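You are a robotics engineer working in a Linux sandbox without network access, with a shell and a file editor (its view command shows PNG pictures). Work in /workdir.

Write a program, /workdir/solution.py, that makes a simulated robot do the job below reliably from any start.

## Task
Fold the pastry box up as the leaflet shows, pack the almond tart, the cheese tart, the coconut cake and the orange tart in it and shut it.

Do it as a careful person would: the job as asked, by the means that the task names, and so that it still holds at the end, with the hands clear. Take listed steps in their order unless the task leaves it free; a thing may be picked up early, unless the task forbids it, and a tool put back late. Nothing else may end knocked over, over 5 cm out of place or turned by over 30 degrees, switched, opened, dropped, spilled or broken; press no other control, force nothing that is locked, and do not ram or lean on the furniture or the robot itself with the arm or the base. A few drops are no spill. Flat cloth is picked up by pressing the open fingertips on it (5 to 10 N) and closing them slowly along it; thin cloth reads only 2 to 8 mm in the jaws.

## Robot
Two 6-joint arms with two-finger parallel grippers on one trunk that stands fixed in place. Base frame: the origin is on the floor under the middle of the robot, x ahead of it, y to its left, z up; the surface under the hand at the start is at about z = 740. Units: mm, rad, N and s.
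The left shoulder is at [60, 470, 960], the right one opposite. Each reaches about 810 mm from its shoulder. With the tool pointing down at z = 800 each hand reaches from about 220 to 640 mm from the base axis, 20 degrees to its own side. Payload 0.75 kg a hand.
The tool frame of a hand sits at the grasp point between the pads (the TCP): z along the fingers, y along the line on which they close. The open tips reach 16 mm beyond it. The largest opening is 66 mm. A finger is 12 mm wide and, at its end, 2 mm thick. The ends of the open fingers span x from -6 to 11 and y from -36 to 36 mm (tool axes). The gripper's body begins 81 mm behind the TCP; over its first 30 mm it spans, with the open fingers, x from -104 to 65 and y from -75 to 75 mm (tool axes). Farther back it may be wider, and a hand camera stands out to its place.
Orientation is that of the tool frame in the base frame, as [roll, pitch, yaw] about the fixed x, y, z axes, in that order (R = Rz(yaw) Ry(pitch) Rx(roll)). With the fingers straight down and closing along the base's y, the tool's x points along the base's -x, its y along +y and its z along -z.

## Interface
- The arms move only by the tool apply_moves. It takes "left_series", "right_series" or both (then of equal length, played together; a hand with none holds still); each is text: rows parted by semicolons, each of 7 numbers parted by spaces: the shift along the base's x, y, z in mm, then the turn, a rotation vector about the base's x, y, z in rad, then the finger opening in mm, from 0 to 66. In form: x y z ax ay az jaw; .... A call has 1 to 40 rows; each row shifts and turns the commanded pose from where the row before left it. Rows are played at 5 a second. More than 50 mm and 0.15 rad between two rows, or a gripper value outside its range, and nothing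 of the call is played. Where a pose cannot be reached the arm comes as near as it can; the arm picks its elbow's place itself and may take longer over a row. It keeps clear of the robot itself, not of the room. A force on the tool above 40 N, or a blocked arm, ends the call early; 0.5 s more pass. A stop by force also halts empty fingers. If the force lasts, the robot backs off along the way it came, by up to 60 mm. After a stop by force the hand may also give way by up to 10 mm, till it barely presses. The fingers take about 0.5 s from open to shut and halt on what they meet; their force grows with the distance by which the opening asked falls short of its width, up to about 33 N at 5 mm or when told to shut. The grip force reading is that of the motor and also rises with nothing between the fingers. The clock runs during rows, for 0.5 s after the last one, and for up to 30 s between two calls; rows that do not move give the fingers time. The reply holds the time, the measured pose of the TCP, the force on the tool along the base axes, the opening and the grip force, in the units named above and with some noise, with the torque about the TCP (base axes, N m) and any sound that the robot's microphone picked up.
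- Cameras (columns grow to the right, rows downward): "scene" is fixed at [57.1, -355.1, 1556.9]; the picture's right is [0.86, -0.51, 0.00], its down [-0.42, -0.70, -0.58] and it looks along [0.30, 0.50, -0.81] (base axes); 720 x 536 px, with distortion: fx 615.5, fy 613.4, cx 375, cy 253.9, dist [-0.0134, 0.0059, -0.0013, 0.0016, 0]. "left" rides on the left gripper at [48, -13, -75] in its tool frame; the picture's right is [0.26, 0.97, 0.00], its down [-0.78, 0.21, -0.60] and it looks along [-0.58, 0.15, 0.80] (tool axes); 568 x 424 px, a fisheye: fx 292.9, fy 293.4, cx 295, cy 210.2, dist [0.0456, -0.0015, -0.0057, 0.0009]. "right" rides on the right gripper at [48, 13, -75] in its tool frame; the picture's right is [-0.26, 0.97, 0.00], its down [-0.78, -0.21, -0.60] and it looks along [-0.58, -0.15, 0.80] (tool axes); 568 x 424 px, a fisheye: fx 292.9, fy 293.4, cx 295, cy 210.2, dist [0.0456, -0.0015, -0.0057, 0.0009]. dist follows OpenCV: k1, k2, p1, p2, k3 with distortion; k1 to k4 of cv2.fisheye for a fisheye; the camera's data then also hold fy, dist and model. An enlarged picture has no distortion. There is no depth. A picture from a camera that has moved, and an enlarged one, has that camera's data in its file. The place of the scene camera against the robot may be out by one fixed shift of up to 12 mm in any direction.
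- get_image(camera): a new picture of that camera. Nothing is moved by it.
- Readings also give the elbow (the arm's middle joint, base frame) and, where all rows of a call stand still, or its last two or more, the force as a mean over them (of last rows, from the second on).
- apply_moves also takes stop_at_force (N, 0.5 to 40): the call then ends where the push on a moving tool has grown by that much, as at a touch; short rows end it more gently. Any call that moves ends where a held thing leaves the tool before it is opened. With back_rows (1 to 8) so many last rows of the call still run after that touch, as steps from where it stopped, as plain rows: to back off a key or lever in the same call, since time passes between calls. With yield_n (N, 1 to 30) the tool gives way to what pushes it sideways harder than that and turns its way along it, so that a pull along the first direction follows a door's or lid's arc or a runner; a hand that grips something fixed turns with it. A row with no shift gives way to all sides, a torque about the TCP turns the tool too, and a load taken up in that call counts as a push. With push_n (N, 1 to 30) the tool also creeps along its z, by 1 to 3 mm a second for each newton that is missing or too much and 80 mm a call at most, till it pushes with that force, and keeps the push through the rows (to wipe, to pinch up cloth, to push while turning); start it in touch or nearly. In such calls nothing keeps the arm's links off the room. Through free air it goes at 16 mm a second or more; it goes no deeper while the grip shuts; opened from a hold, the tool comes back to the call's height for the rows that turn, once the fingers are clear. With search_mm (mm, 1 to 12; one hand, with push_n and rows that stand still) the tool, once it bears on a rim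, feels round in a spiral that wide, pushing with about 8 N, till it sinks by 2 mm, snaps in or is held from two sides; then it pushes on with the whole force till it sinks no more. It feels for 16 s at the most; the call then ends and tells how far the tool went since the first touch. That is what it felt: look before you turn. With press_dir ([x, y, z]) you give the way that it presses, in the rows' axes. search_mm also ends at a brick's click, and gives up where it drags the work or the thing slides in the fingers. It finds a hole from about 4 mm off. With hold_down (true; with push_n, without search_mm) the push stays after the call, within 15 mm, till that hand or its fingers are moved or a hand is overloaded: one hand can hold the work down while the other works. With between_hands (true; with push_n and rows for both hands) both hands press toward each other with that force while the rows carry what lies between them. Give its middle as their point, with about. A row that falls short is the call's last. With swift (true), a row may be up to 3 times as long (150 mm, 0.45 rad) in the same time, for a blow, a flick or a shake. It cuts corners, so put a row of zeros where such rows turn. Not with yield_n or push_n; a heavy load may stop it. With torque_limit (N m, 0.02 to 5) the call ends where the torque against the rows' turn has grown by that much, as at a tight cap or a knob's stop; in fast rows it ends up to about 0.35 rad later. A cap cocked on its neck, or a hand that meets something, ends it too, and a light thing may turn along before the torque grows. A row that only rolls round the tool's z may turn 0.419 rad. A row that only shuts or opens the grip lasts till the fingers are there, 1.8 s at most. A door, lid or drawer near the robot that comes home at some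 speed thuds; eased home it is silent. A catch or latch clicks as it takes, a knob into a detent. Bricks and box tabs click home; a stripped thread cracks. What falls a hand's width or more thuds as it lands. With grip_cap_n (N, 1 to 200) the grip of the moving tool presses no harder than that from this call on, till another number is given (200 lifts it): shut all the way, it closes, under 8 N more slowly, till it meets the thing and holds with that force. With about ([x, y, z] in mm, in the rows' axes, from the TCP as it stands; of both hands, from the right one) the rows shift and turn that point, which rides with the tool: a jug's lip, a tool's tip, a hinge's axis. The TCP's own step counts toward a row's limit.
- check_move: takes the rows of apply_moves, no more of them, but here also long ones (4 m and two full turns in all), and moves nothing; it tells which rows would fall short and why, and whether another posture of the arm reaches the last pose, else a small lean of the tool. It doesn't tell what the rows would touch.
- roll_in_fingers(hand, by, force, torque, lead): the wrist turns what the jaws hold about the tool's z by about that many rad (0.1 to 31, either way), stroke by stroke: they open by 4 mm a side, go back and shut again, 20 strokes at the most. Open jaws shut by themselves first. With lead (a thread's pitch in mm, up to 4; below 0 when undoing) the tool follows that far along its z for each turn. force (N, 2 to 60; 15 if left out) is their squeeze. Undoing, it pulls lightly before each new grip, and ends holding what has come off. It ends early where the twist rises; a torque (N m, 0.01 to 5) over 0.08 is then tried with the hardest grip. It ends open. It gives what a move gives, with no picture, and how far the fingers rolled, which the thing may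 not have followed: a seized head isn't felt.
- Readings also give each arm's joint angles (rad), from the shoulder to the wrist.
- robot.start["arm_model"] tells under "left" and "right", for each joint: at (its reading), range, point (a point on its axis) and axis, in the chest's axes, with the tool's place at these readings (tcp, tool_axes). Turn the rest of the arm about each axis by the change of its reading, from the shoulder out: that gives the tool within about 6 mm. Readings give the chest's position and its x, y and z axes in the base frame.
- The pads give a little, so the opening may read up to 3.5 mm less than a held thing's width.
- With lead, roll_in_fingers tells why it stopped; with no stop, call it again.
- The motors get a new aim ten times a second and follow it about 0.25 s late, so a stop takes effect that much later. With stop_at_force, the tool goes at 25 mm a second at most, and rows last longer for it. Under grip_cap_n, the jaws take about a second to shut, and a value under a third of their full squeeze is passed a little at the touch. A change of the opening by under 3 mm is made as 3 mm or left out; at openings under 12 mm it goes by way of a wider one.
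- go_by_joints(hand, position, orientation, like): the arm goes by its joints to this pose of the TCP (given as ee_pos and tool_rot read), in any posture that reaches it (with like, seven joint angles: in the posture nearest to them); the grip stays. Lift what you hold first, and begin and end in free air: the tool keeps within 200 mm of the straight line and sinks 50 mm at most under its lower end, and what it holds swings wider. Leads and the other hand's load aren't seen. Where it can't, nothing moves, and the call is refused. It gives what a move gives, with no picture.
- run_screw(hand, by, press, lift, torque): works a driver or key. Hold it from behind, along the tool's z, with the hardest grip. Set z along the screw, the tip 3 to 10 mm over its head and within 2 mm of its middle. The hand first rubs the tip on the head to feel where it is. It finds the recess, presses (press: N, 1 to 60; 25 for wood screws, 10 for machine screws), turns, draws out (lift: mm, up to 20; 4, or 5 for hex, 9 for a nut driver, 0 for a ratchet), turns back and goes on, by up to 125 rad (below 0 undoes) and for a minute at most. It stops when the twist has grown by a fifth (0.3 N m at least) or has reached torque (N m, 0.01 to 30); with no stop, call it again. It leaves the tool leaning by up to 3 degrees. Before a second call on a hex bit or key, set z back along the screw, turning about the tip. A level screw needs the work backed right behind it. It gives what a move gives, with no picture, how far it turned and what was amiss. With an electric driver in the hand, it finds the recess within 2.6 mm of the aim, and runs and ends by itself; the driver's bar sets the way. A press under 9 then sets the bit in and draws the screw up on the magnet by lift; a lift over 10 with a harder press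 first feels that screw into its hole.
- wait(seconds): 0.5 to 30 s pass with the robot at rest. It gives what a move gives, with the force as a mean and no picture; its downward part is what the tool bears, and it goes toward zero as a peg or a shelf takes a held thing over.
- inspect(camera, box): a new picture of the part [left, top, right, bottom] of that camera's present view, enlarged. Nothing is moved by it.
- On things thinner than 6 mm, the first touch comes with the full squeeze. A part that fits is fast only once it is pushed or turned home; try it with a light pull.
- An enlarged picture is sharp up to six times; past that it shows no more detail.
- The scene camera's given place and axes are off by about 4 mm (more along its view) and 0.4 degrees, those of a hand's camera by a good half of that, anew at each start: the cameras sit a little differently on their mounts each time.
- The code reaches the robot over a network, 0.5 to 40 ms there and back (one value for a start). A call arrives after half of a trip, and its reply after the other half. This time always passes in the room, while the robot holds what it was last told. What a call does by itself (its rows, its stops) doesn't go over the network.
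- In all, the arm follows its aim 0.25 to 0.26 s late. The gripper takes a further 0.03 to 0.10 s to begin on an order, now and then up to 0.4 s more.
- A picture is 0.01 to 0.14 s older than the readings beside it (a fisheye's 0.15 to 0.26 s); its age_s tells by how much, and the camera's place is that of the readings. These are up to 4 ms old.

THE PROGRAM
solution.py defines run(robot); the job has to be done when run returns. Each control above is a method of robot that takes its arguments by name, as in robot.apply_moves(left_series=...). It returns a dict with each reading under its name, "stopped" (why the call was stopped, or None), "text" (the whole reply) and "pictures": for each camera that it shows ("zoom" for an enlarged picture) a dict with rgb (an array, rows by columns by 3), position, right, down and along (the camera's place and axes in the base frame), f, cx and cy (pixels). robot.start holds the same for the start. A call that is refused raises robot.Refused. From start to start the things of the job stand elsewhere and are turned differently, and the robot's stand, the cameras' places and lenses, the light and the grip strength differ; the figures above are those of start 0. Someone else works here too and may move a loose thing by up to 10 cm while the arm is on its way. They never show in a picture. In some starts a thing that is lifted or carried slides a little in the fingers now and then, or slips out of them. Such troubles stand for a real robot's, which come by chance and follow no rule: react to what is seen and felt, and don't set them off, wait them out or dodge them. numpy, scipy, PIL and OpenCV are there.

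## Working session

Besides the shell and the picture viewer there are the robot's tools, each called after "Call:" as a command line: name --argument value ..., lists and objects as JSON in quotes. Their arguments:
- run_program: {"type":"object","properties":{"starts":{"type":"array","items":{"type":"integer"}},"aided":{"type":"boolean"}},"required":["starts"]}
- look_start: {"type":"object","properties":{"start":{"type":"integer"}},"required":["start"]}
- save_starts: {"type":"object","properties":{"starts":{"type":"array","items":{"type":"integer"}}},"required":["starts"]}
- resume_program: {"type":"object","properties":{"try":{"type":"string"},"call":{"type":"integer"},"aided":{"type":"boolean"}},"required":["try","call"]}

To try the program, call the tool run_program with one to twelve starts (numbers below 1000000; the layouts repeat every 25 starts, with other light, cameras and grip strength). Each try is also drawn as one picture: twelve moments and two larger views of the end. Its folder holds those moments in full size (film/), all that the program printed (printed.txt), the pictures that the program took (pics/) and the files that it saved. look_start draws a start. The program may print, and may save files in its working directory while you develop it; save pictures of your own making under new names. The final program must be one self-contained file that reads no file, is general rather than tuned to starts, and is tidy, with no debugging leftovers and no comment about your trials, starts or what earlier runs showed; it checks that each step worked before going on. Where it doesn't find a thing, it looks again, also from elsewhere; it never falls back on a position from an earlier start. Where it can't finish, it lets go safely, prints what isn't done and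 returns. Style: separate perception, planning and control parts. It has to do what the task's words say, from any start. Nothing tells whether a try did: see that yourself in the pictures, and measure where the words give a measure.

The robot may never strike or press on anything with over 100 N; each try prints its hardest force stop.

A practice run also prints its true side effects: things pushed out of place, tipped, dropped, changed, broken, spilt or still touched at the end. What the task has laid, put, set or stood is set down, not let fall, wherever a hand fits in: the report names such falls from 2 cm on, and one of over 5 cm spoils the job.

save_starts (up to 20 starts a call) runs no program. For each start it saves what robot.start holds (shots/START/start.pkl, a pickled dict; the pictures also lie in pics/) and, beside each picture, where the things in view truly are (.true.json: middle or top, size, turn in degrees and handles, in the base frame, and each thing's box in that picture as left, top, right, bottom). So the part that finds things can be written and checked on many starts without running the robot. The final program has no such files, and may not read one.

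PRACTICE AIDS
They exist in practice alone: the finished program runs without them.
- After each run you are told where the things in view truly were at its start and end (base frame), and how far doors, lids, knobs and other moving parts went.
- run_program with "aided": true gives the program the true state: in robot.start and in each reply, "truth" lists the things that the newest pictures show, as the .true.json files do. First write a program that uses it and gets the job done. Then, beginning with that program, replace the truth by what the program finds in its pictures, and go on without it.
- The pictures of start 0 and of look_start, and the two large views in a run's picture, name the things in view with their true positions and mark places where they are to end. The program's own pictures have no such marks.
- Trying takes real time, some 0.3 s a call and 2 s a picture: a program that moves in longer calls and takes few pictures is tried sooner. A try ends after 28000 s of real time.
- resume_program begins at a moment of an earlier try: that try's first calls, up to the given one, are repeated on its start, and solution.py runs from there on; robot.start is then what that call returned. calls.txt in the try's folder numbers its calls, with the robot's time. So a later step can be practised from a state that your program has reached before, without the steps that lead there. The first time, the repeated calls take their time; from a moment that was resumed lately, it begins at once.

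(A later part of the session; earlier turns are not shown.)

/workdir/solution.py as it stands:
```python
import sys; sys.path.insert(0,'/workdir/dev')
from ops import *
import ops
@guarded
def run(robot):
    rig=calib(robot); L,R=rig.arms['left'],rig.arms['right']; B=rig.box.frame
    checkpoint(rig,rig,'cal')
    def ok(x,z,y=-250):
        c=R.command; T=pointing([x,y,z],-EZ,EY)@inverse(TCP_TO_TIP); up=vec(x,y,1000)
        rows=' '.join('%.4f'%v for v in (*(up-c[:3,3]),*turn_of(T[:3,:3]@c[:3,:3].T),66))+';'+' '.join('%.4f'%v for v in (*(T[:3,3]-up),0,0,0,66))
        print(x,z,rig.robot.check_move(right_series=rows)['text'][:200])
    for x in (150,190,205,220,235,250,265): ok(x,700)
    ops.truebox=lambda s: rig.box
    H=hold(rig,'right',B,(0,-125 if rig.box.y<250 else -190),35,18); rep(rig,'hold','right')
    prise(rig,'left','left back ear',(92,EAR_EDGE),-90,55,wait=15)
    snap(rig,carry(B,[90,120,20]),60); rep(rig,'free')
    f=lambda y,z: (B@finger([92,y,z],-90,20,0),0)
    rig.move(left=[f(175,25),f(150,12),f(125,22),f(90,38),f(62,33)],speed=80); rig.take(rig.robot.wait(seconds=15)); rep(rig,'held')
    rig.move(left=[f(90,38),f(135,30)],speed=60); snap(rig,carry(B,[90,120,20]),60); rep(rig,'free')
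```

View /tmp/m1.png

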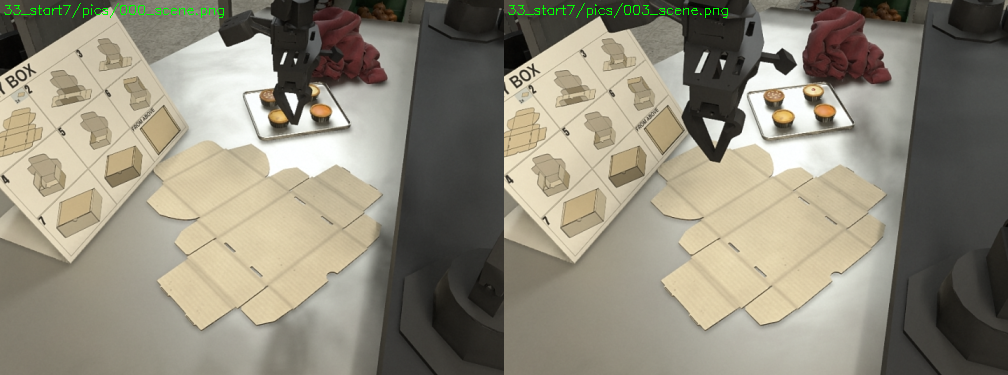

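```bash
cd /workdir; ls; ls src dev tools; wc -l src/*.py dev/*.py solution.py
```

```text
dev
pics
runs
shots
solution.py
src
start0
tools
dev:
__pycache__
caldata.py
calfit.py
clear.py
e1.py
flatfit.py
harness.py
lib0.py
ops.py

src:
a_geom.py
b_box.py
c1_views.py
c2_find_box.py
d1_plan.py
e_control.py

tools:
common.py
last.sh
montage.py
  159 src/a_geom.py
   87 src/b_box.py
  177 src/c1_views.py
  122 src/c2_find_box.py
   26 src/d1_plan.py
  141 src/e_control.py
   12 dev/caldata.py
   24 dev/calfit.py
   32 dev/clear.py
   21 dev/e1.py
   58 dev/flatfit.py
   84 dev/harness.py
   73 dev/lib0.py
   55 dev/ops.py
   19 solution.py
 1090 total
```

```bash
cd /workdir; cat solution.py; cat dev/ops.py; cat dev/harness.py
```

```text
import sys; sys.path.insert(0,'/workdir/dev')
from ops import *
import ops
@guarded
def run(robot):
    rig=calib(robot); L,R=rig.arms['left'],rig.arms['right']; B=rig.box.frame
    checkpoint(rig,rig,'cal')
    def ok(x,z,y=-250):
        c=R.command; T=pointing([x,y,z],-EZ,EY)@inverse(TCP_TO_TIP); up=vec(x,y,1000)
        rows=' '.join('%.4f'%v for v in (*(up-c[:3,3]),*turn_of(T[:3,:3]@c[:3,:3].T),66))+';'+' '.join('%.4f'%v for v in (*(T[:3,3]-up),0,0,0,66))
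        print(x,z,rig.robot.check_move(right_series=rows)['text'][:200])
    for x in (150,190,205,220,235,250,265): ok(x,700)
    ops.truebox=lambda s: rig.box
    H=hold(rig,'right',B,(0,-125 if rig.box.y<250 else -190),35,18); rep(rig,'hold','right')
    prise(rig,'left','left back ear',(92,EAR_EDGE),-90,55,wait=15)
    snap(rig,carry(B,[90,120,20]),60); rep(rig,'free')
    f=lambda y,z: (B@finger([92,y,z],-90,20,0),0)
    rig.move(left=[f(175,25),f(150,12),f(125,22),f(90,38),f(62,33)],speed=80); rig.take(rig.robot.wait(seconds=15)); rep(rig,'held')
    rig.move(left=[f(90,38),f(135,30)],speed=60); snap(rig,carry(B,[90,120,20]),60); rep(rig,'free')
from harness import *
def finger(p,head,tilt,jaw=66,flip=1):
    """hand pose whose trailing finger's tip is at p (box frame)"""
    return pointing(p,leaning(head,tilt),-flip*level(head))@pose([0,-flip*jaw/2,0])
def rep(rig,tag,hand='left',B=None):
    a=rig.arms[hand]; B=truebox(rig.robot).frame if B is None else B
    print(rig.robot.n,tag,carry(inverse(B),a.tip[:3,3]),'e',B[:3,:3].T@(a.tip[:3,3]-a.aim[:3,3]),'j%.1f'%a.opening,rig.robot.state())
def hold(rig,hand,B,p,tilt,force=15,jaw=66,spin=0,head=None,go=True):
    a=rig.arms[hand]; w=carry(B,[*p,CARD]); d=w-SHOULDER[hand]; h=deg(np.arctan2(d[1],d[0])) if head is None else head
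    H=pointing(w,leaning(h,tilt),level(h+90+spin))
    if go: rig.move(**{hand:[(a.joints_for(shifted(H,[0,0,100])),jaw)]},speed=200)
    rig.move(**{hand:[(shifted(H,[0,0,12]),jaw)]}); rig.move(**{hand:[H,a.bearing(H,[0,0,-force])]},speed=40); return H
def unhold(rig,hand,H,up=100):
    a=rig.arms[hand]; rig.move(**{hand:[a.joints_for(H,a.goal)]},speed=60); rig.move(**{hand:[shifted(H,[0,0,up])]})
def prise(rig,hand,name,p,head,to,f=4,fhead=None,flip=1,wait=0):
    a=rig.arms[hand]; B=truebox(rig.robot).frame; F=B[:3,:3]@level(fhead or head)*f; P=PANELS[name]; p=vec(*p,0); b=-level(head)
    sp=lambda q: B@finger(q,head,12,66,flip); mv=lambda w,**k: rig.move(**{hand:w},**k)
    mv([(a.joints_for(sp(p+b*10+EZ*70)),66),sp(p+b*8+EZ*15)],speed=200)
    mv([sp(p+b*6-EZ*2)],speed=40)
    mv([a.bearing(sp(p),F-EZ*3)],speed=40)
    mv([a.bearing(sp(carry(hinge(P.pivot,P.axis,t),p)),F) for t in np.linspace(0,to,4)[1:]],speed=200); rep(rig,'prise',hand)
    if wait: rig.take(rig.robot.wait(seconds=wait)); rep(rig,'held',hand)
    mv([sp(p+b*20+EZ*55)])
def eargrip(wall,beta,r,y,flip=1):
    e=1 if wall=='back' else -1
    return pointing([e*(WALL_X+r),y,CARD/2],-vec(e*np.sin(rad(beta)),np.cos(rad(beta)),0),EZ*e*flip)
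HOME={'left':rad([0,10,85,0,80,0]),'right':rad([25,0,85,0,85,0])}
def earpush(s=1):
    """(ear angle, hand pose in box frame) for pushing a back ear"""
    out=[]
    for t,r,head,tilt in ((-12,48,-92,42),(20,48,-90,42),(50,48,-85,40),(90,46,-50,32),(120,45,-20,28),(146,45,-5,28)):
        p=vec(WALL_X-r*np.sin(rad(t)),s*(EAR_Y+r*np.cos(rad(t))),16)
        out.append((t+5,pointing(p,leaning(s*head,tilt),level(s*head-90))))
    return out
def topgrip(s=1,flip=1): return pointing([-(WALL_X+37),s*124,CARD/2],EX,EZ*flip)
def calib(robot):
    rig=Rig(Spy(robot)); rig.scene={k:v for k,v in robot.start['pictures']['scene'].items() if k!='rgb'}
    for h in HANDS: rig.reset(h,PARKED[h])
    v=View(rig.robot.get_image(camera='scene')['pictures']['scene'],'scene'); g=Box(345,200,0); fit_view(v,g,180,50); ms=[v]
    f=v.read@inverse(v.frame)@g.frame; box=Box(f[0,3],f[1,3],deg(np.arctan2(f[1,0],f[0,0])))
    for h in HANDS:
        a=rig.arms[h]
        for c in CALIBRATION_GAZES[h]:
            rig.move(**{h:[a.joints_for(gaze(h,carry(box.frame,[30,0,0]),*c))]},speed=220); rig.take(rig.robot.wait(seconds=0.5))
            r=rig.robot.get_image(camera=h); m=View(r['pictures'][h],h,a.read)
            if fit_view(m,box,70,12.5): ms.append(m)
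            else: print('no fit',h,c)
        rig.move(**{h:[PARKED[h]]},speed=220)
    t=time.time(); cal,box,typ=calibrate(ms,box); tb=truebox(rig.robot)
    with np.printoptions(precision=2):
        print('box',vec(box.x,box.y,box.heading),'true',vec(tb.x,tb.y,tb.heading),'typ',typ,time.time()-t)
        for h in HANDS: rig.arms[h].offsets=cal.offsets[h]; print(h,deg(cal.offsets[h]),cal.mounts[h][:3],deg(cal.mounts[h][3:]))
        print('scene',cal.mounts['scene'][:3],deg(cal.mounts['scene'][3:]))
    rig.cal=cal; rig.box=box
    return rig
"""dev harness: loads src/*.py into one namespace, wraps robot for logging, truth and checkpoints"""
import glob,pickle,os,sys,time,copy
for _f in sorted(glob.glob((os.environ.get('SRC') or '/workdir/src')+'/*.py')): exec(compile(open(_f).read(),_f,'exec'),globals())
np.set_printoptions(precision=1,suppress=True,linewidth=200)
SHORT={'front wall':'F','back wall':'B','lid':'lid','tuck flap':'tuck','left front ear':'LF','right front ear':'RF','left back ear':'LB','right back ear':'RB','left outer wall':'Lo','left wall top':'Lt','left inner wall':'Li','right outer wall':'Ro','right wall top':'Rt','right inner wall':'Ri','left lid wing':'Lw','right lid wing':'Rw'}
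class Spy:
    def __init__(s,robot,n=0):
        s.r=robot; s.start=robot.start; s.Refused=robot.Refused; s.n=n; s.T={}; s.fresh=set(); s.note(robot.start)
    def note(s,r):
        if 'truth' in r:
            s.fresh=set()
            for t in r['truth']: k=t['name'].replace('pastry box ',''); k=SHORT.get(k,k); s.T[k]=t; s.fresh.add(k)
            for w,e in (('F',-1),('B',1)):
                for k in ('L'+w,'R'+w):
                    if k in s.fresh and w not in s.fresh and w in s.T and 'pastry box' in s.T:
                        a=np.array(s.T[k]['axis']); a=a*np.sign(a[2])
                        if a[2]>.3: s.T[w]={**s.T[w],'now':round(deg(np.arctan2(a[2],e*a@level(s.T['pastry box']['yaw']+90))))}
    def __getattr__(s,name):
        if name.startswith('__'): raise AttributeError(name)
        def f(**kw):
            r=getattr(s.r,name)(**kw); s.n+=1; s.note(r); s.last=r
            if name in('apply_moves','go_by_joints','wait'):
                extra=[l for l in r['text'].split('\n') if not l.startswith(('time','left_','right_','chest','left joints','right joints'))]
                if r['stopped'] or extra: print('  call',s.n,'NOTE',r['stopped'],extra)
            return r
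        return f
    def box(s):
        b=s.T['pastry box']; return pose([*b['centre'][:2],740],turn(EZ*rad(b['yaw']+90)))
    def state(s,keys=None):
        b=s.T.get('pastry box')
        if not b: return ''
        return 'box %s %g t%g '%([int(x) for x in b['centre']],b['yaw']+90,b['tilt'])+' '.join('%s=%g%s'%(k,s.T[k]['now'],'' if k in s.fresh else '?') for k in (keys or SHORT.values()) if k in s.T and (keys or abs(s.T[k]['now'])>1.4))
def show(rig,hand=None,tag='',keys=None,B=None):
    s='%d %s '%(rig.robot.n,tag)
    if hand:
        a=rig.arms[hand]; B=np.eye(4) if B is None else B; R=B[:3,:3].T
        s+='%s %s err %s F %s jaw %.1f | '%(hand[0],carry(inverse(B),a.tip[:3,3]),R@(a.tip[:3,3]-a.aim[:3,3]),(R@a.force).round(),a.opening)
    print(s+rig.robot.state(keys))
def snap(rig,X,half=150):
    p=rig.scene; c=np.array([p['right'],p['down'],p['along']])@(np.array(X)-p['position']); u,v=p['f']*c[0]/c[2]+p['cx'],p['f']*c[1]/c[2]+p['cy']; h=half*p['f']/c[2]
    rig.robot.inspect(camera='scene',box=[int(x) for x in (max(0,u-h*4/3),max(0,v-h),min(719,u+h*4/3),min(535,v+h))])
def checkpoint(obj,rig,name):
    r=rig.robot; rig.robot=None; pickle.dump((obj,r.n,r.T),open('ck_%s.pkl'%name,'wb')); rig.robot=r; print('== checkpoint',name,'call',r.n,'t',rig.time)
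def restore(robot,run,name):
    obj,n,T=pickle.load(open(glob.glob('/workdir/runs/%s*/ck_%s.pkl'%(run,name))[0],'rb')); s=Spy(robot,n); s.T={**T,**s.T}
    getattr(obj,'rig',obj).robot=s; return obj
def guarded(f):
    def run(robot):
        import traceback
        try: f(robot)
        except Exception: traceback.print_exc(file=sys.stdout)
        print(' '*3000)
    return run
LONG={'F':'front','B':'back','lid':'lid','tuck':'tuck','LF':'left front ear','RF':'right front ear','LB':'left back ear','RB':'right back ear','Lo':'left outer','Lt':'left top','Li':'left inner','Ro':'right outer','Rt':'right top','Ri':'right inner','Lw':'left wing','Rw':'right wing'}
def truebox(spy):
    """Box from truth; pose refined by the hinge lines"""
    T=spy.T; b=T['pastry box']; ang={LONG[k]:T[k]['now'] for k in LONG if k in T}; x0=vec(*b['centre'][:2],b['yaw']+90)
    def f(x):
        fr=Box(*x,ang).panel_frames(); r=[(x-x0)*[1,1,1]*(1 if 'pastry box' in spy.fresh else .01)]
        for k in LONG:
            if k in spy.fresh:
                p=PANELS[LONG[k]]; d=carry(inverse(fr[p.parent]),T[k]['pivot'])-p.pivot; r.append(d if k in('F','B','lid','tuck') or k[1] in 'oti' else d-p.axis*(d@p.axis))
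        return np.concatenate(r)
    return Box(*least_squares(f,x0,loss='cauchy').x,ang)
OFFS={3:([-0.53,0.11,0.01,1.07,0.64,-5.33],[1.48,1.15,-1.44,-4.2,0.43,3.17])}
def devrig(robot,start=3):
    rig=Rig(Spy(robot)); rig.scene={k:v for k,v in robot.start['pictures']['scene'].items() if k!='rgb'}
    for h,o in zip(HANDS,OFFS[start]): rig.arms[h].offsets=rad(o)
    return rig
_move=Rig.move
def _logged(self,*a,**k):
    try: return _move(self,*a,**k)
    finally:
        r=getattr(self.robot,'last',None)
        if r and 'left_ft_torque' in r and not r['stopped'] and '/runs/' in os.getcwd():
            with open('moves.pkl','ab') as f: pickle.dump((self.robot.n,{h:(a.goal,a.command,a.read,a.read_tip,a.force,np.array(r[h+'_ft_torque']),a.direction) for h,a in self.arms.items()}),f)
Rig.move=_logged

sys.path.insert(0,'/workdir/tools')
def overlay(view,box,match=None,k=1):
    v=cv2.resize(view.rgb[:,:,::-1].astype(np.uint8),None,fx=k,fy=k).copy()
    for a in view.project(edges_in_sight(view,box).placed(box)[0]):
        if np.abs(a).max()<3000: cv2.circle(v,tuple(np.rint((a+.5)*k-.5).astype(int).tolist()),1,(255,0,0) if view.blind[view.cells(a)] else (0,0,255),-1)
    return v
```

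```bash
cd /workdir; cat src/a_geom.py src/b_box.py src/d1_plan.py src/e_control.py
```

```text
import copy

import cv2
import numpy as np
from scipy import ndimage
from scipy.optimize import least_squares
from scipy.spatial import ConvexHull
from scipy.spatial.transform import Rotation

# ---------------------------------------------------------------------------
# Geometry
# ---------------------------------------------------------------------------

EX, EY, EZ = np.eye(3)
rad, deg = np.radians, np.degrees


class Failed(Exception):
    """A step of the job could not be done."""


class Unreachable(Failed):
    """A planned pose lies outside what the arm can do."""


def vec(*values):
    return np.array(values, float)


def unit(v):
    v = np.asarray(v, float)
    return v / np.linalg.norm(v, axis=-1, keepdims=True)


def turn(rotvec):
    return cv2.Rodrigues(np.array(rotvec, float))[0]


def turn_of(matrix):
    return Rotation.from_matrix(matrix).as_rotvec()


def wrap(angle):
    return (angle + np.pi) % (2 * np.pi) - np.pi


def pose(position=(0, 0, 0), axes=np.eye(3)):
    out = np.eye(4)
    out[:3, :3], out[:3, 3] = axes, position
    return out


def inverse(frame):
    return pose(-frame[:3, :3].T @ frame[:3, 3], frame[:3, :3].T)


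def carry(frame, points):
    return np.asarray(points, float) @ frame[:3, :3].T + frame[:3, 3]


def shifted(frame, shift):
    return pose(frame[:3, 3] + shift, frame[:3, :3])


def hinge(point, axis, degrees):
    """The motion that turns about the line through point along axis."""
    axes = turn(np.asarray(axis, float) * rad(degrees))
    return pose(point - axes @ point, axes)


def blend(a, b, share):
    step = turn_of(b[:3, :3] @ a[:3, :3].T)
    return pose(a[:3, 3] + share * (b[:3, 3] - a[:3, 3]), turn(step * share) @ a[:3, :3])


def pointing(position, along, closing):
    """A hand pose with the fingers along one direction, closing along another."""
    z = unit(along)
    y = unit(closing - z * np.dot(closing, z))
    return pose(position, np.column_stack([np.cross(y, z), y, z]))


def level(degrees):
    return vec(np.cos(rad(degrees)), np.sin(rad(degrees)), 0)


def leaning(heading, tilt):
    """The direction that leans from straight down toward a heading."""
    return level(heading) * np.sin(rad(tilt)) - EZ * np.cos(rad(tilt))


# ---------------------------------------------------------------------------
# Arm kinematics. A hand's pose is that of the middle between its fingertips.
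# ---------------------------------------------------------------------------

HANDS = ("left", "right")
SHOULDER = {"left": vec(60, 470, 960), "right": vec(60, -470, 960)}
MIRROR = {"left": vec(-1, 1, 1, -1, 1, -1), "right": np.ones(6)}
UPPER_ARM, FOREARM, WRIST_TO_TCP = vec(59.55, 0, 300), 300.0, 199.7
TCP_TO_TIP = pose((2.5, 0, 16))
JOINT_LOW = vec(-3.054, -1.815, 0.035, -3.054, -1.832, -3.054)
JOINT_HIGH = vec(3.054, 1.221, 3.106, 3.054, 2.199, 3.054)
JOINT_STIFFNESS = vec(43, 265, 227, 10.4, 42, 10.4) * 1e3
JAW_MAX = 66.0
STAND_X, STAND_TOP = 187.0, 835.0


def arm_frames(hand, joints):
    """Elbow, wrist and hand pose at these joint angles."""
    q = joints * MIRROR[hand]
    upper = turn(EZ * q[0]) @ turn(EY * q[1])
    fore = upper @ turn(EY * q[2])
    tool = fore @ turn(EZ * q[3]) @ turn(EY * q[4]) @ turn(EZ * q[5])
    elbow = SHOULDER[hand] + upper @ UPPER_ARM
    wrist = elbow + fore[:, 2] * FOREARM
    return elbow, wrist, pose(wrist + tool[:, 2] * WRIST_TO_TCP, tool) @ TCP_TO_TIP


def forward(hand, joints):
    return arm_frames(hand, joints)[2]


def backward(hand, tip, like=None):
    """Joint angles for a hand pose: nearest to `like`, else with the wrist bent down."""
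    tcp = tip @ inverse(TCP_TO_TIP)
    wrist = tcp[:3, 3] - tcp[:3, 2] * WRIST_TO_TCP - SHOULDER[hand]
    span, upper = np.linalg.norm(wrist), np.linalg.norm(UPPER_ARM)
    if span > upper + FOREARM - 2:
        raise Unreachable(f"the {hand} arm is too short for {np.round(tip[:3, 3])}")
    crank = np.arctan2(UPPER_ARM[0], UPPER_ARM[2])
    waist = np.arctan2(wrist[1], wrist[0])
    shoulder = (np.arctan2(np.hypot(*wrist[:2]), wrist[2]) - crank
                - np.arccos((upper ** 2 + span ** 2 - FOREARM ** 2) / (2 * upper * span)))
    elbow = crank + np.arccos((span ** 2 - upper ** 2 - FOREARM ** 2) / (2 * upper * FOREARM))
    rest = (turn(EZ * waist) @ turn(EY * (shoulder + elbow))).T @ tcp[:3, :3]
    roll, bend = np.arctan2(rest[1, 2], rest[0, 2]), np.arccos(np.clip(rest[2, 2], -1, 1))
    spin = np.arctan2(rest[2, 1], -rest[2, 0])
    options = [vec(waist, shoulder, elbow, roll, bend, spin) * MIRROR[hand],
               vec(waist, shoulder, elbow, wrap(roll + np.pi), -bend, wrap(spin + np.pi)) * MIRROR[hand]]
    if like is None:
        return options[0]
    options = [like + wrap(q - like) for q in options]
    return min(options, key=lambda q: np.abs(q - like).sum())


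def joint_give(hand, joints, force):
    """How far the command must lie beyond these joint angles for the fingertips to push with a force."""
    tip = forward(hand, joints)[:3, 3]
    levers = np.array([forward(hand, joints + step)[:3, 3] - tip for step in 1e-5 * np.eye(6)]) / 1e-5
    return levers @ force / JOINT_STIFFNESS


def joint_lag(hand, joints, direction):
    """How far the soft joints rest from their command after moving in these directions."""
    elbow, wrist, tip = arm_frames(hand, joints)
    middle = (0.75 * elbow + 0.9 * wrist + 0.35 * tip[:3, 3]) / 2 - SHOULDER[hand]
    load = 2 * 9.81e-3 * np.hypot(*middle[:2])
    return rad(vec(0, 0.165 * load, 0.33, 0.04, 0.06, -0.06)
               - direction * vec(0.1, 0.115 * load, 0.45, 0.25, 0.23, 0.2))
# ---------------------------------------------------------------------------
# The box: rigid panels joined by creases. Its frame lies on the table under the
# middle of the floor, with x toward the lid and y to the left.
# ---------------------------------------------------------------------------

TABLE, CARD = 740.0, 2.8
WALL_X, LID_X, TUCK_X, FRONT_EDGE, TUCK_EDGE = 66.4, 127.6, 256.6, -127.2, 310.5
EAR_Y, OUTER_Y, TOP_Y, INNER_Y, WING_Y = 90.0, 93.2, 154.3, 161.0, 82.0
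EAR_EDGE, SIDE_EDGE, WING_EDGE, TAB_X = 152.3, 219.8, 134.0, 35.0
SIGN = {"left": 1, "right": -1}


class Panel:
    """A panel's outline in the flat blank, and the crease that joins it to its parent."""

    def __init__(self, parent, pivot, axis, outline):
        self.parent, self.axis = parent, axis
        self.pivot = vec(*pivot, CARD / 2)
        flat = np.array(outline, float)
        x, y = flat.T
        self.outline = flat if np.sum(x * np.roll(y, -1) - y * np.roll(x, -1)) > 0 else flat[::-1]
        self.sides = ConvexHull(flat).equations

    def outside(self, points):
        """About how far points of the flat blank lie outside this panel; below zero within it."""
        return (points[..., :2] @ self.sides[:, :2].T + self.sides[:, 2]).max(-1)


def make_panels():
    def both(half):
        return half + [(x, -y) for x, y in half[::-1] if y]

    panels = {
        "floor": Panel(None, (0, 0), EZ, both([(WALL_X, OUTER_Y), (-WALL_X, OUTER_Y)])),
        "front": Panel("floor", (-WALL_X, 0), EY, both(
            [(-WALL_X, EAR_Y), (FRONT_EDGE, EAR_Y), (FRONT_EDGE, 10.5), (-120, 7.5), (-116.7, 0)])),
        "back": Panel("floor", (WALL_X, 0), -EY, both([(LID_X, EAR_Y), (WALL_X, EAR_Y)])),
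        "lid": Panel("back", (LID_X, 0), -EY, both([(TUCK_X, WING_Y), (LID_X, WING_Y)])),
        "tuck": Panel("lid", (TUCK_X, 0), -EY, both(
            [(TUCK_EDGE, 58), (308, 67.5), (301, 75), (291, 77.6), (TUCK_X, 77.6)])),
    }
    ear = np.array([(70, EAR_Y), (125.7, EAR_Y), (123.4, 127.4), (110, EAR_EDGE), (73.7, EAR_EDGE), (70, 149)])
    wing = np.array([(130.5, WING_Y), (250, WING_Y), (232.5, WING_EDGE), (186, WING_EDGE),
                     (157, 115), (143, 104), (134.5, 92.5)])
    for side, s in SIGN.items():
        for wall, end in (("front", -1), ("back", 1)):
            panels[f"{side} {wall} ear"] = Panel(wall, (0, s * EAR_Y), s * EX, ear * (end, s))
        panels[f"{side} wing"] = Panel("lid", (0, s * WING_Y), s * EX, wing * (1, s))
        parent = "floor"
        for part, y0, x0, y1, x1 in (("outer", OUTER_Y, 68.2, TOP_Y, 68.2), ("top", TOP_Y, 64, INNER_Y, 64),
                                     ("inner", INNER_Y, 64, SIDE_EDGE, 61.2)):
            outline = [(-x0, s * y0), (x0, s * y0), (x1, s * y1), (-x1, s * y1)]
            panels[f"{side} {part}"] = Panel(parent, (0, s * y0), s * EX, outline)
            parent = f"{side} {part}"
    return panels


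PANELS = make_panels()
NAMES = list(PANELS)


class Box:
    """Where the box stands and how far each crease is folded, in degrees."""

    def __init__(self, x, y, heading, angles=None):
        self.x, self.y, self.heading = x, y, heading
        self.angles = {**dict.fromkeys(PANELS, 0.0), **(angles or {})}
        self.frame = pose((x, y, TABLE), turn(EZ * rad(heading)))
        self.frames = None

    def at(self, x, y, heading):
        return Box(x, y, heading, self.angles)

    def folded(self, angles):
        return Box(self.x, self.y, self.heading, {**self.angles, **angles})

    def panel_frames(self):
        """For each panel, the frame that takes its points in the flat blank to where they are."""
        if self.frames is None:
            self.frames = {}
            for name, panel in PANELS.items():
                parent = self.frames.get(panel.parent, self.frame)
                self.frames[name] = parent @ hinge(panel.pivot, panel.axis, self.angles[name])
        return self.frames

    def stacked_frames(self):
        return np.array(list(self.panel_frames().values()))
# ---------------------------------------------------------------------------
# Planning: where the hands go to look
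# ---------------------------------------------------------------------------

PARKED = {"left": rad([-5, -10, 92, 0, 88, 0]), "right": rad([15, -10, 90, 0, 90, 0])}
EYE = {"left": vec(45.5, -13, -91), "right": vec(45.5, 13, -91)}

# Swing and tilt of the fingers, their spin (degrees), and the camera's distance.
CALIBRATION_GAZES = {
    "left": [(-75, 50, 30, 450), (-60, 45, 90, 400), (-60, 40, 60, 360), (-105, 30, -15, 390),
             (-30, 15, -45, 360), (30, 25, -90, 350), (90, 35, -90, 350), (150, 5, 60, 320)],
    "right": [(-15, 40, 90, 400), (-30, 30, 60, 450), (45, 45, -30, 450), (45, 50, -45, 420),
              (30, 50, -60, 450), (30, 40, -60, 440)],
}


def bearing_from(hand, point):
    """The heading of the arm's plane when it reaches for a point."""
    return deg(np.arctan2(*(point - SHOULDER[hand])[1::-1]))


def gaze(hand, target, swing, tilt, spin, distance):
    """The hand pose from which its camera sees a target between the fingertips."""
    heading = bearing_from(hand, target)
    return (pointing(target, leaning(heading + swing, tilt), level(heading + 90 + spin))
            @ pose(unit(EYE[hand]) * distance - EYE[hand]))
# ---------------------------------------------------------------------------
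# Control: the two arms
# ---------------------------------------------------------------------------

class Arm:
    """One arm: its calibration, its last command and its last readings."""

    def __init__(self, hand):
        self.hand = hand
        self.offsets = np.zeros(6)      # true joint angles less the motors' readings
        self.mount = np.zeros(6)        # error of the camera's place on the hand
        self.direction = np.zeros(6)    # the way each joint moved last
        self.trim = np.zeros(3)         # shift of the command that cancels the remaining lag
        self.goal = self.command = self.read = self.force = None
        self.jaw = self.opening = JAW_MAX

    def take(self, reply):
        name = self.hand + "_"
        tcp = pose(reply[name + "ee_pos"], Rotation.from_euler("xyz", reply[name + "tool_rot"]).as_matrix())
        self.read = np.delete(reply[name + "joint angles"], 2)
        self.read_tip = tcp @ TCP_TO_TIP
        self.force, self.opening = np.array(reply[name + "contact_force"]), reply[name + "opening"]

    @property
    def tip(self):
        """Where the hand truly is."""
        rounding = self.read_tip[:3, 3] - forward(self.hand, self.read)[:3, 3]
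        return shifted(forward(self.hand, self.read + self.offsets), rounding)

    @property
    def aim(self):
        """Where the hand was last sent."""
        return shifted(forward(self.hand, self.goal + self.offsets), -self.trim)

    def joints_for(self, tip, like=None):
        q = backward(self.hand, shifted(tip, self.trim), None if like is None else like + self.offsets)
        q = q - self.offsets
        if np.any(q < JOINT_LOW + 0.02) or np.any(q > JOINT_HIGH - 0.02):
            raise Unreachable(f"a joint of the {self.hand} arm ends before {np.round(tip[:3, 3])} {np.round(deg(q))}")
        return q

    def bearing(self, tip, force):
        """The joint angles that make the hand push with a force on something that it meets at a pose."""
        q = self.joints_for(tip, self.goal)
        return q + joint_give(self.hand, q, np.asarray(force, float))

    def sample(self, steps, speed):
        """Joint angles and openings, five a second, for a list of steps.

        A step is a pose (reached in a straight line), joint angles (reached by the joints),
        an opening, or a pair of one of the first two and an opening.
        """
        q, jaw, out = self.goal, self.jaw, []
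        here = self.aim
        reach, swing = speed / 5, min(0.12, speed / 600)
        for step in steps:
            if np.isscalar(step):
                out += [(q, float(step))] * (1 + int(abs(step - jaw) / 25))
                jaw = float(step)
                continue
            target, new_jaw = step if isinstance(step, tuple) else (step, jaw)
            if target.ndim == 1:
                levers = vec(750, 750, 520, 220, 220, 40) / reach
                count = 1 + int(max(np.linalg.norm((target - q) * levers), np.abs(target - q).sum() / swing / 1.1))
                path = [q + (target - q) * (k + 1) / count for k in range(count)]
                here = shifted(forward(self.hand, target + self.offsets), -self.trim)
            else:
                count = 1 + int(max(np.linalg.norm(target[:3, 3] - here[:3, 3]) / reach,
                                    np.linalg.norm(turn_of(target[:3, :3] @ here[:3, :3].T)) / swing))
                path = [q]
                for k in range(count):
                    last, new = path[-1], self.joints_for(blend(here, target, (k + 1) / count), path[-1])
                    parts = 1 + int(np.abs(new - last).max() / 0.2)
                    path += [last + (new - last) * (i + 1) / parts for i in range(parts)]
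                path, here = path[1:], target
            out += [(p, jaw + (new_jaw - jaw) * (k + 1) / len(path)) for k, p in enumerate(path)]
            q, jaw = path[-1], new_jaw
        return out

    def rows(self, samples):
        """The rows that lead through these samples, with the joints' lag made up for."""
        out = []
        for q, jaw in samples:
            self.direction = np.clip(self.direction + (q - self.goal) / rad(0.08), -1, 1)
            command = forward(self.hand, q - joint_lag(self.hand, q, self.direction)) @ inverse(TCP_TO_TIP)
            shift = command[:3, 3] - self.command[:3, 3]
            spin = turn_of(command[:3, :3] @ self.command[:3, :3].T)
            share = 1 / max(1, np.linalg.norm(shift) / 49.5, np.linalg.norm(spin) / 0.148)
            out.append(" ".join(f"{v:.5f}" for v in (*shift * share, *spin * share, np.clip(jaw, 0, JAW_MAX))))
            self.goal, self.command, self.jaw = q, blend(self.command, command, share), jaw
        return ";".join(out)


class Rig:
    """The robot's calls in terms of true hand poses."""

    def __init__(self, robot):
        self.robot = robot
        self.arms = {hand: Arm(hand) for hand in HANDS}
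        self.heard = []
        self.take(robot.start)

    def take(self, reply):
        for arm in self.arms.values():
            arm.take(reply)
        self.time = reply["time"]
        return reply

    def reset(self, hand, joints):
        """Go by the joints to a pose given outright, so that the command is known exactly."""
        arm = self.arms[hand]
        tcp = forward(hand, joints) @ inverse(TCP_TO_TIP)
        self.take(self.robot.go_by_joints(
            hand=hand, position=tcp[:3, 3].tolist(), like=np.insert(joints, 2, 0).tolist(),
            orientation=Rotation.from_matrix(tcp[:3, :3]).as_euler("xyz").tolist()))
        arm.goal, arm.command, arm.trim = joints, tcp, np.zeros(3)

    def move(self, speed=150, grip=None, **steps):
        """Play steps (see Arm.sample) for one hand or both; speed is in mm a second."""
        samples = {hand: self.arms[hand].sample(way, speed) for hand, way in steps.items()}
        count = max(map(len, samples.values()))
        options = {} if grip is None else {"grip_cap_n": grip}
        for way in samples.values():
            way += way[-1:] * (count - len(way))
        for first in range(0, count, 40):
            series = {hand + "_series": self.arms[hand].rows(way[first:first + 40])
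                      for hand, way in samples.items()}
            reply = self.take(self.robot.apply_moves(**series, **options))
            if reply["stopped"] or "out of reach" in reply["text"]:
                raise Failed(f"a move ended early: {reply['stopped']}")

    def settle(self, hand, within=0.8, tries=4, axes=(1, 1, 1)):
        """Trim the command until the free hand is where it was sent."""
        arm = self.arms[hand]
        target = arm.aim
        for _ in range(tries):
            miss = (target[:3, 3] - arm.tip[:3, 3]) * axes
            if np.linalg.norm(miss) < within:
                break
            arm.trim = np.clip(arm.trim + 0.7 * miss, -6, 6)
            self.move(**{hand: [target]})
```

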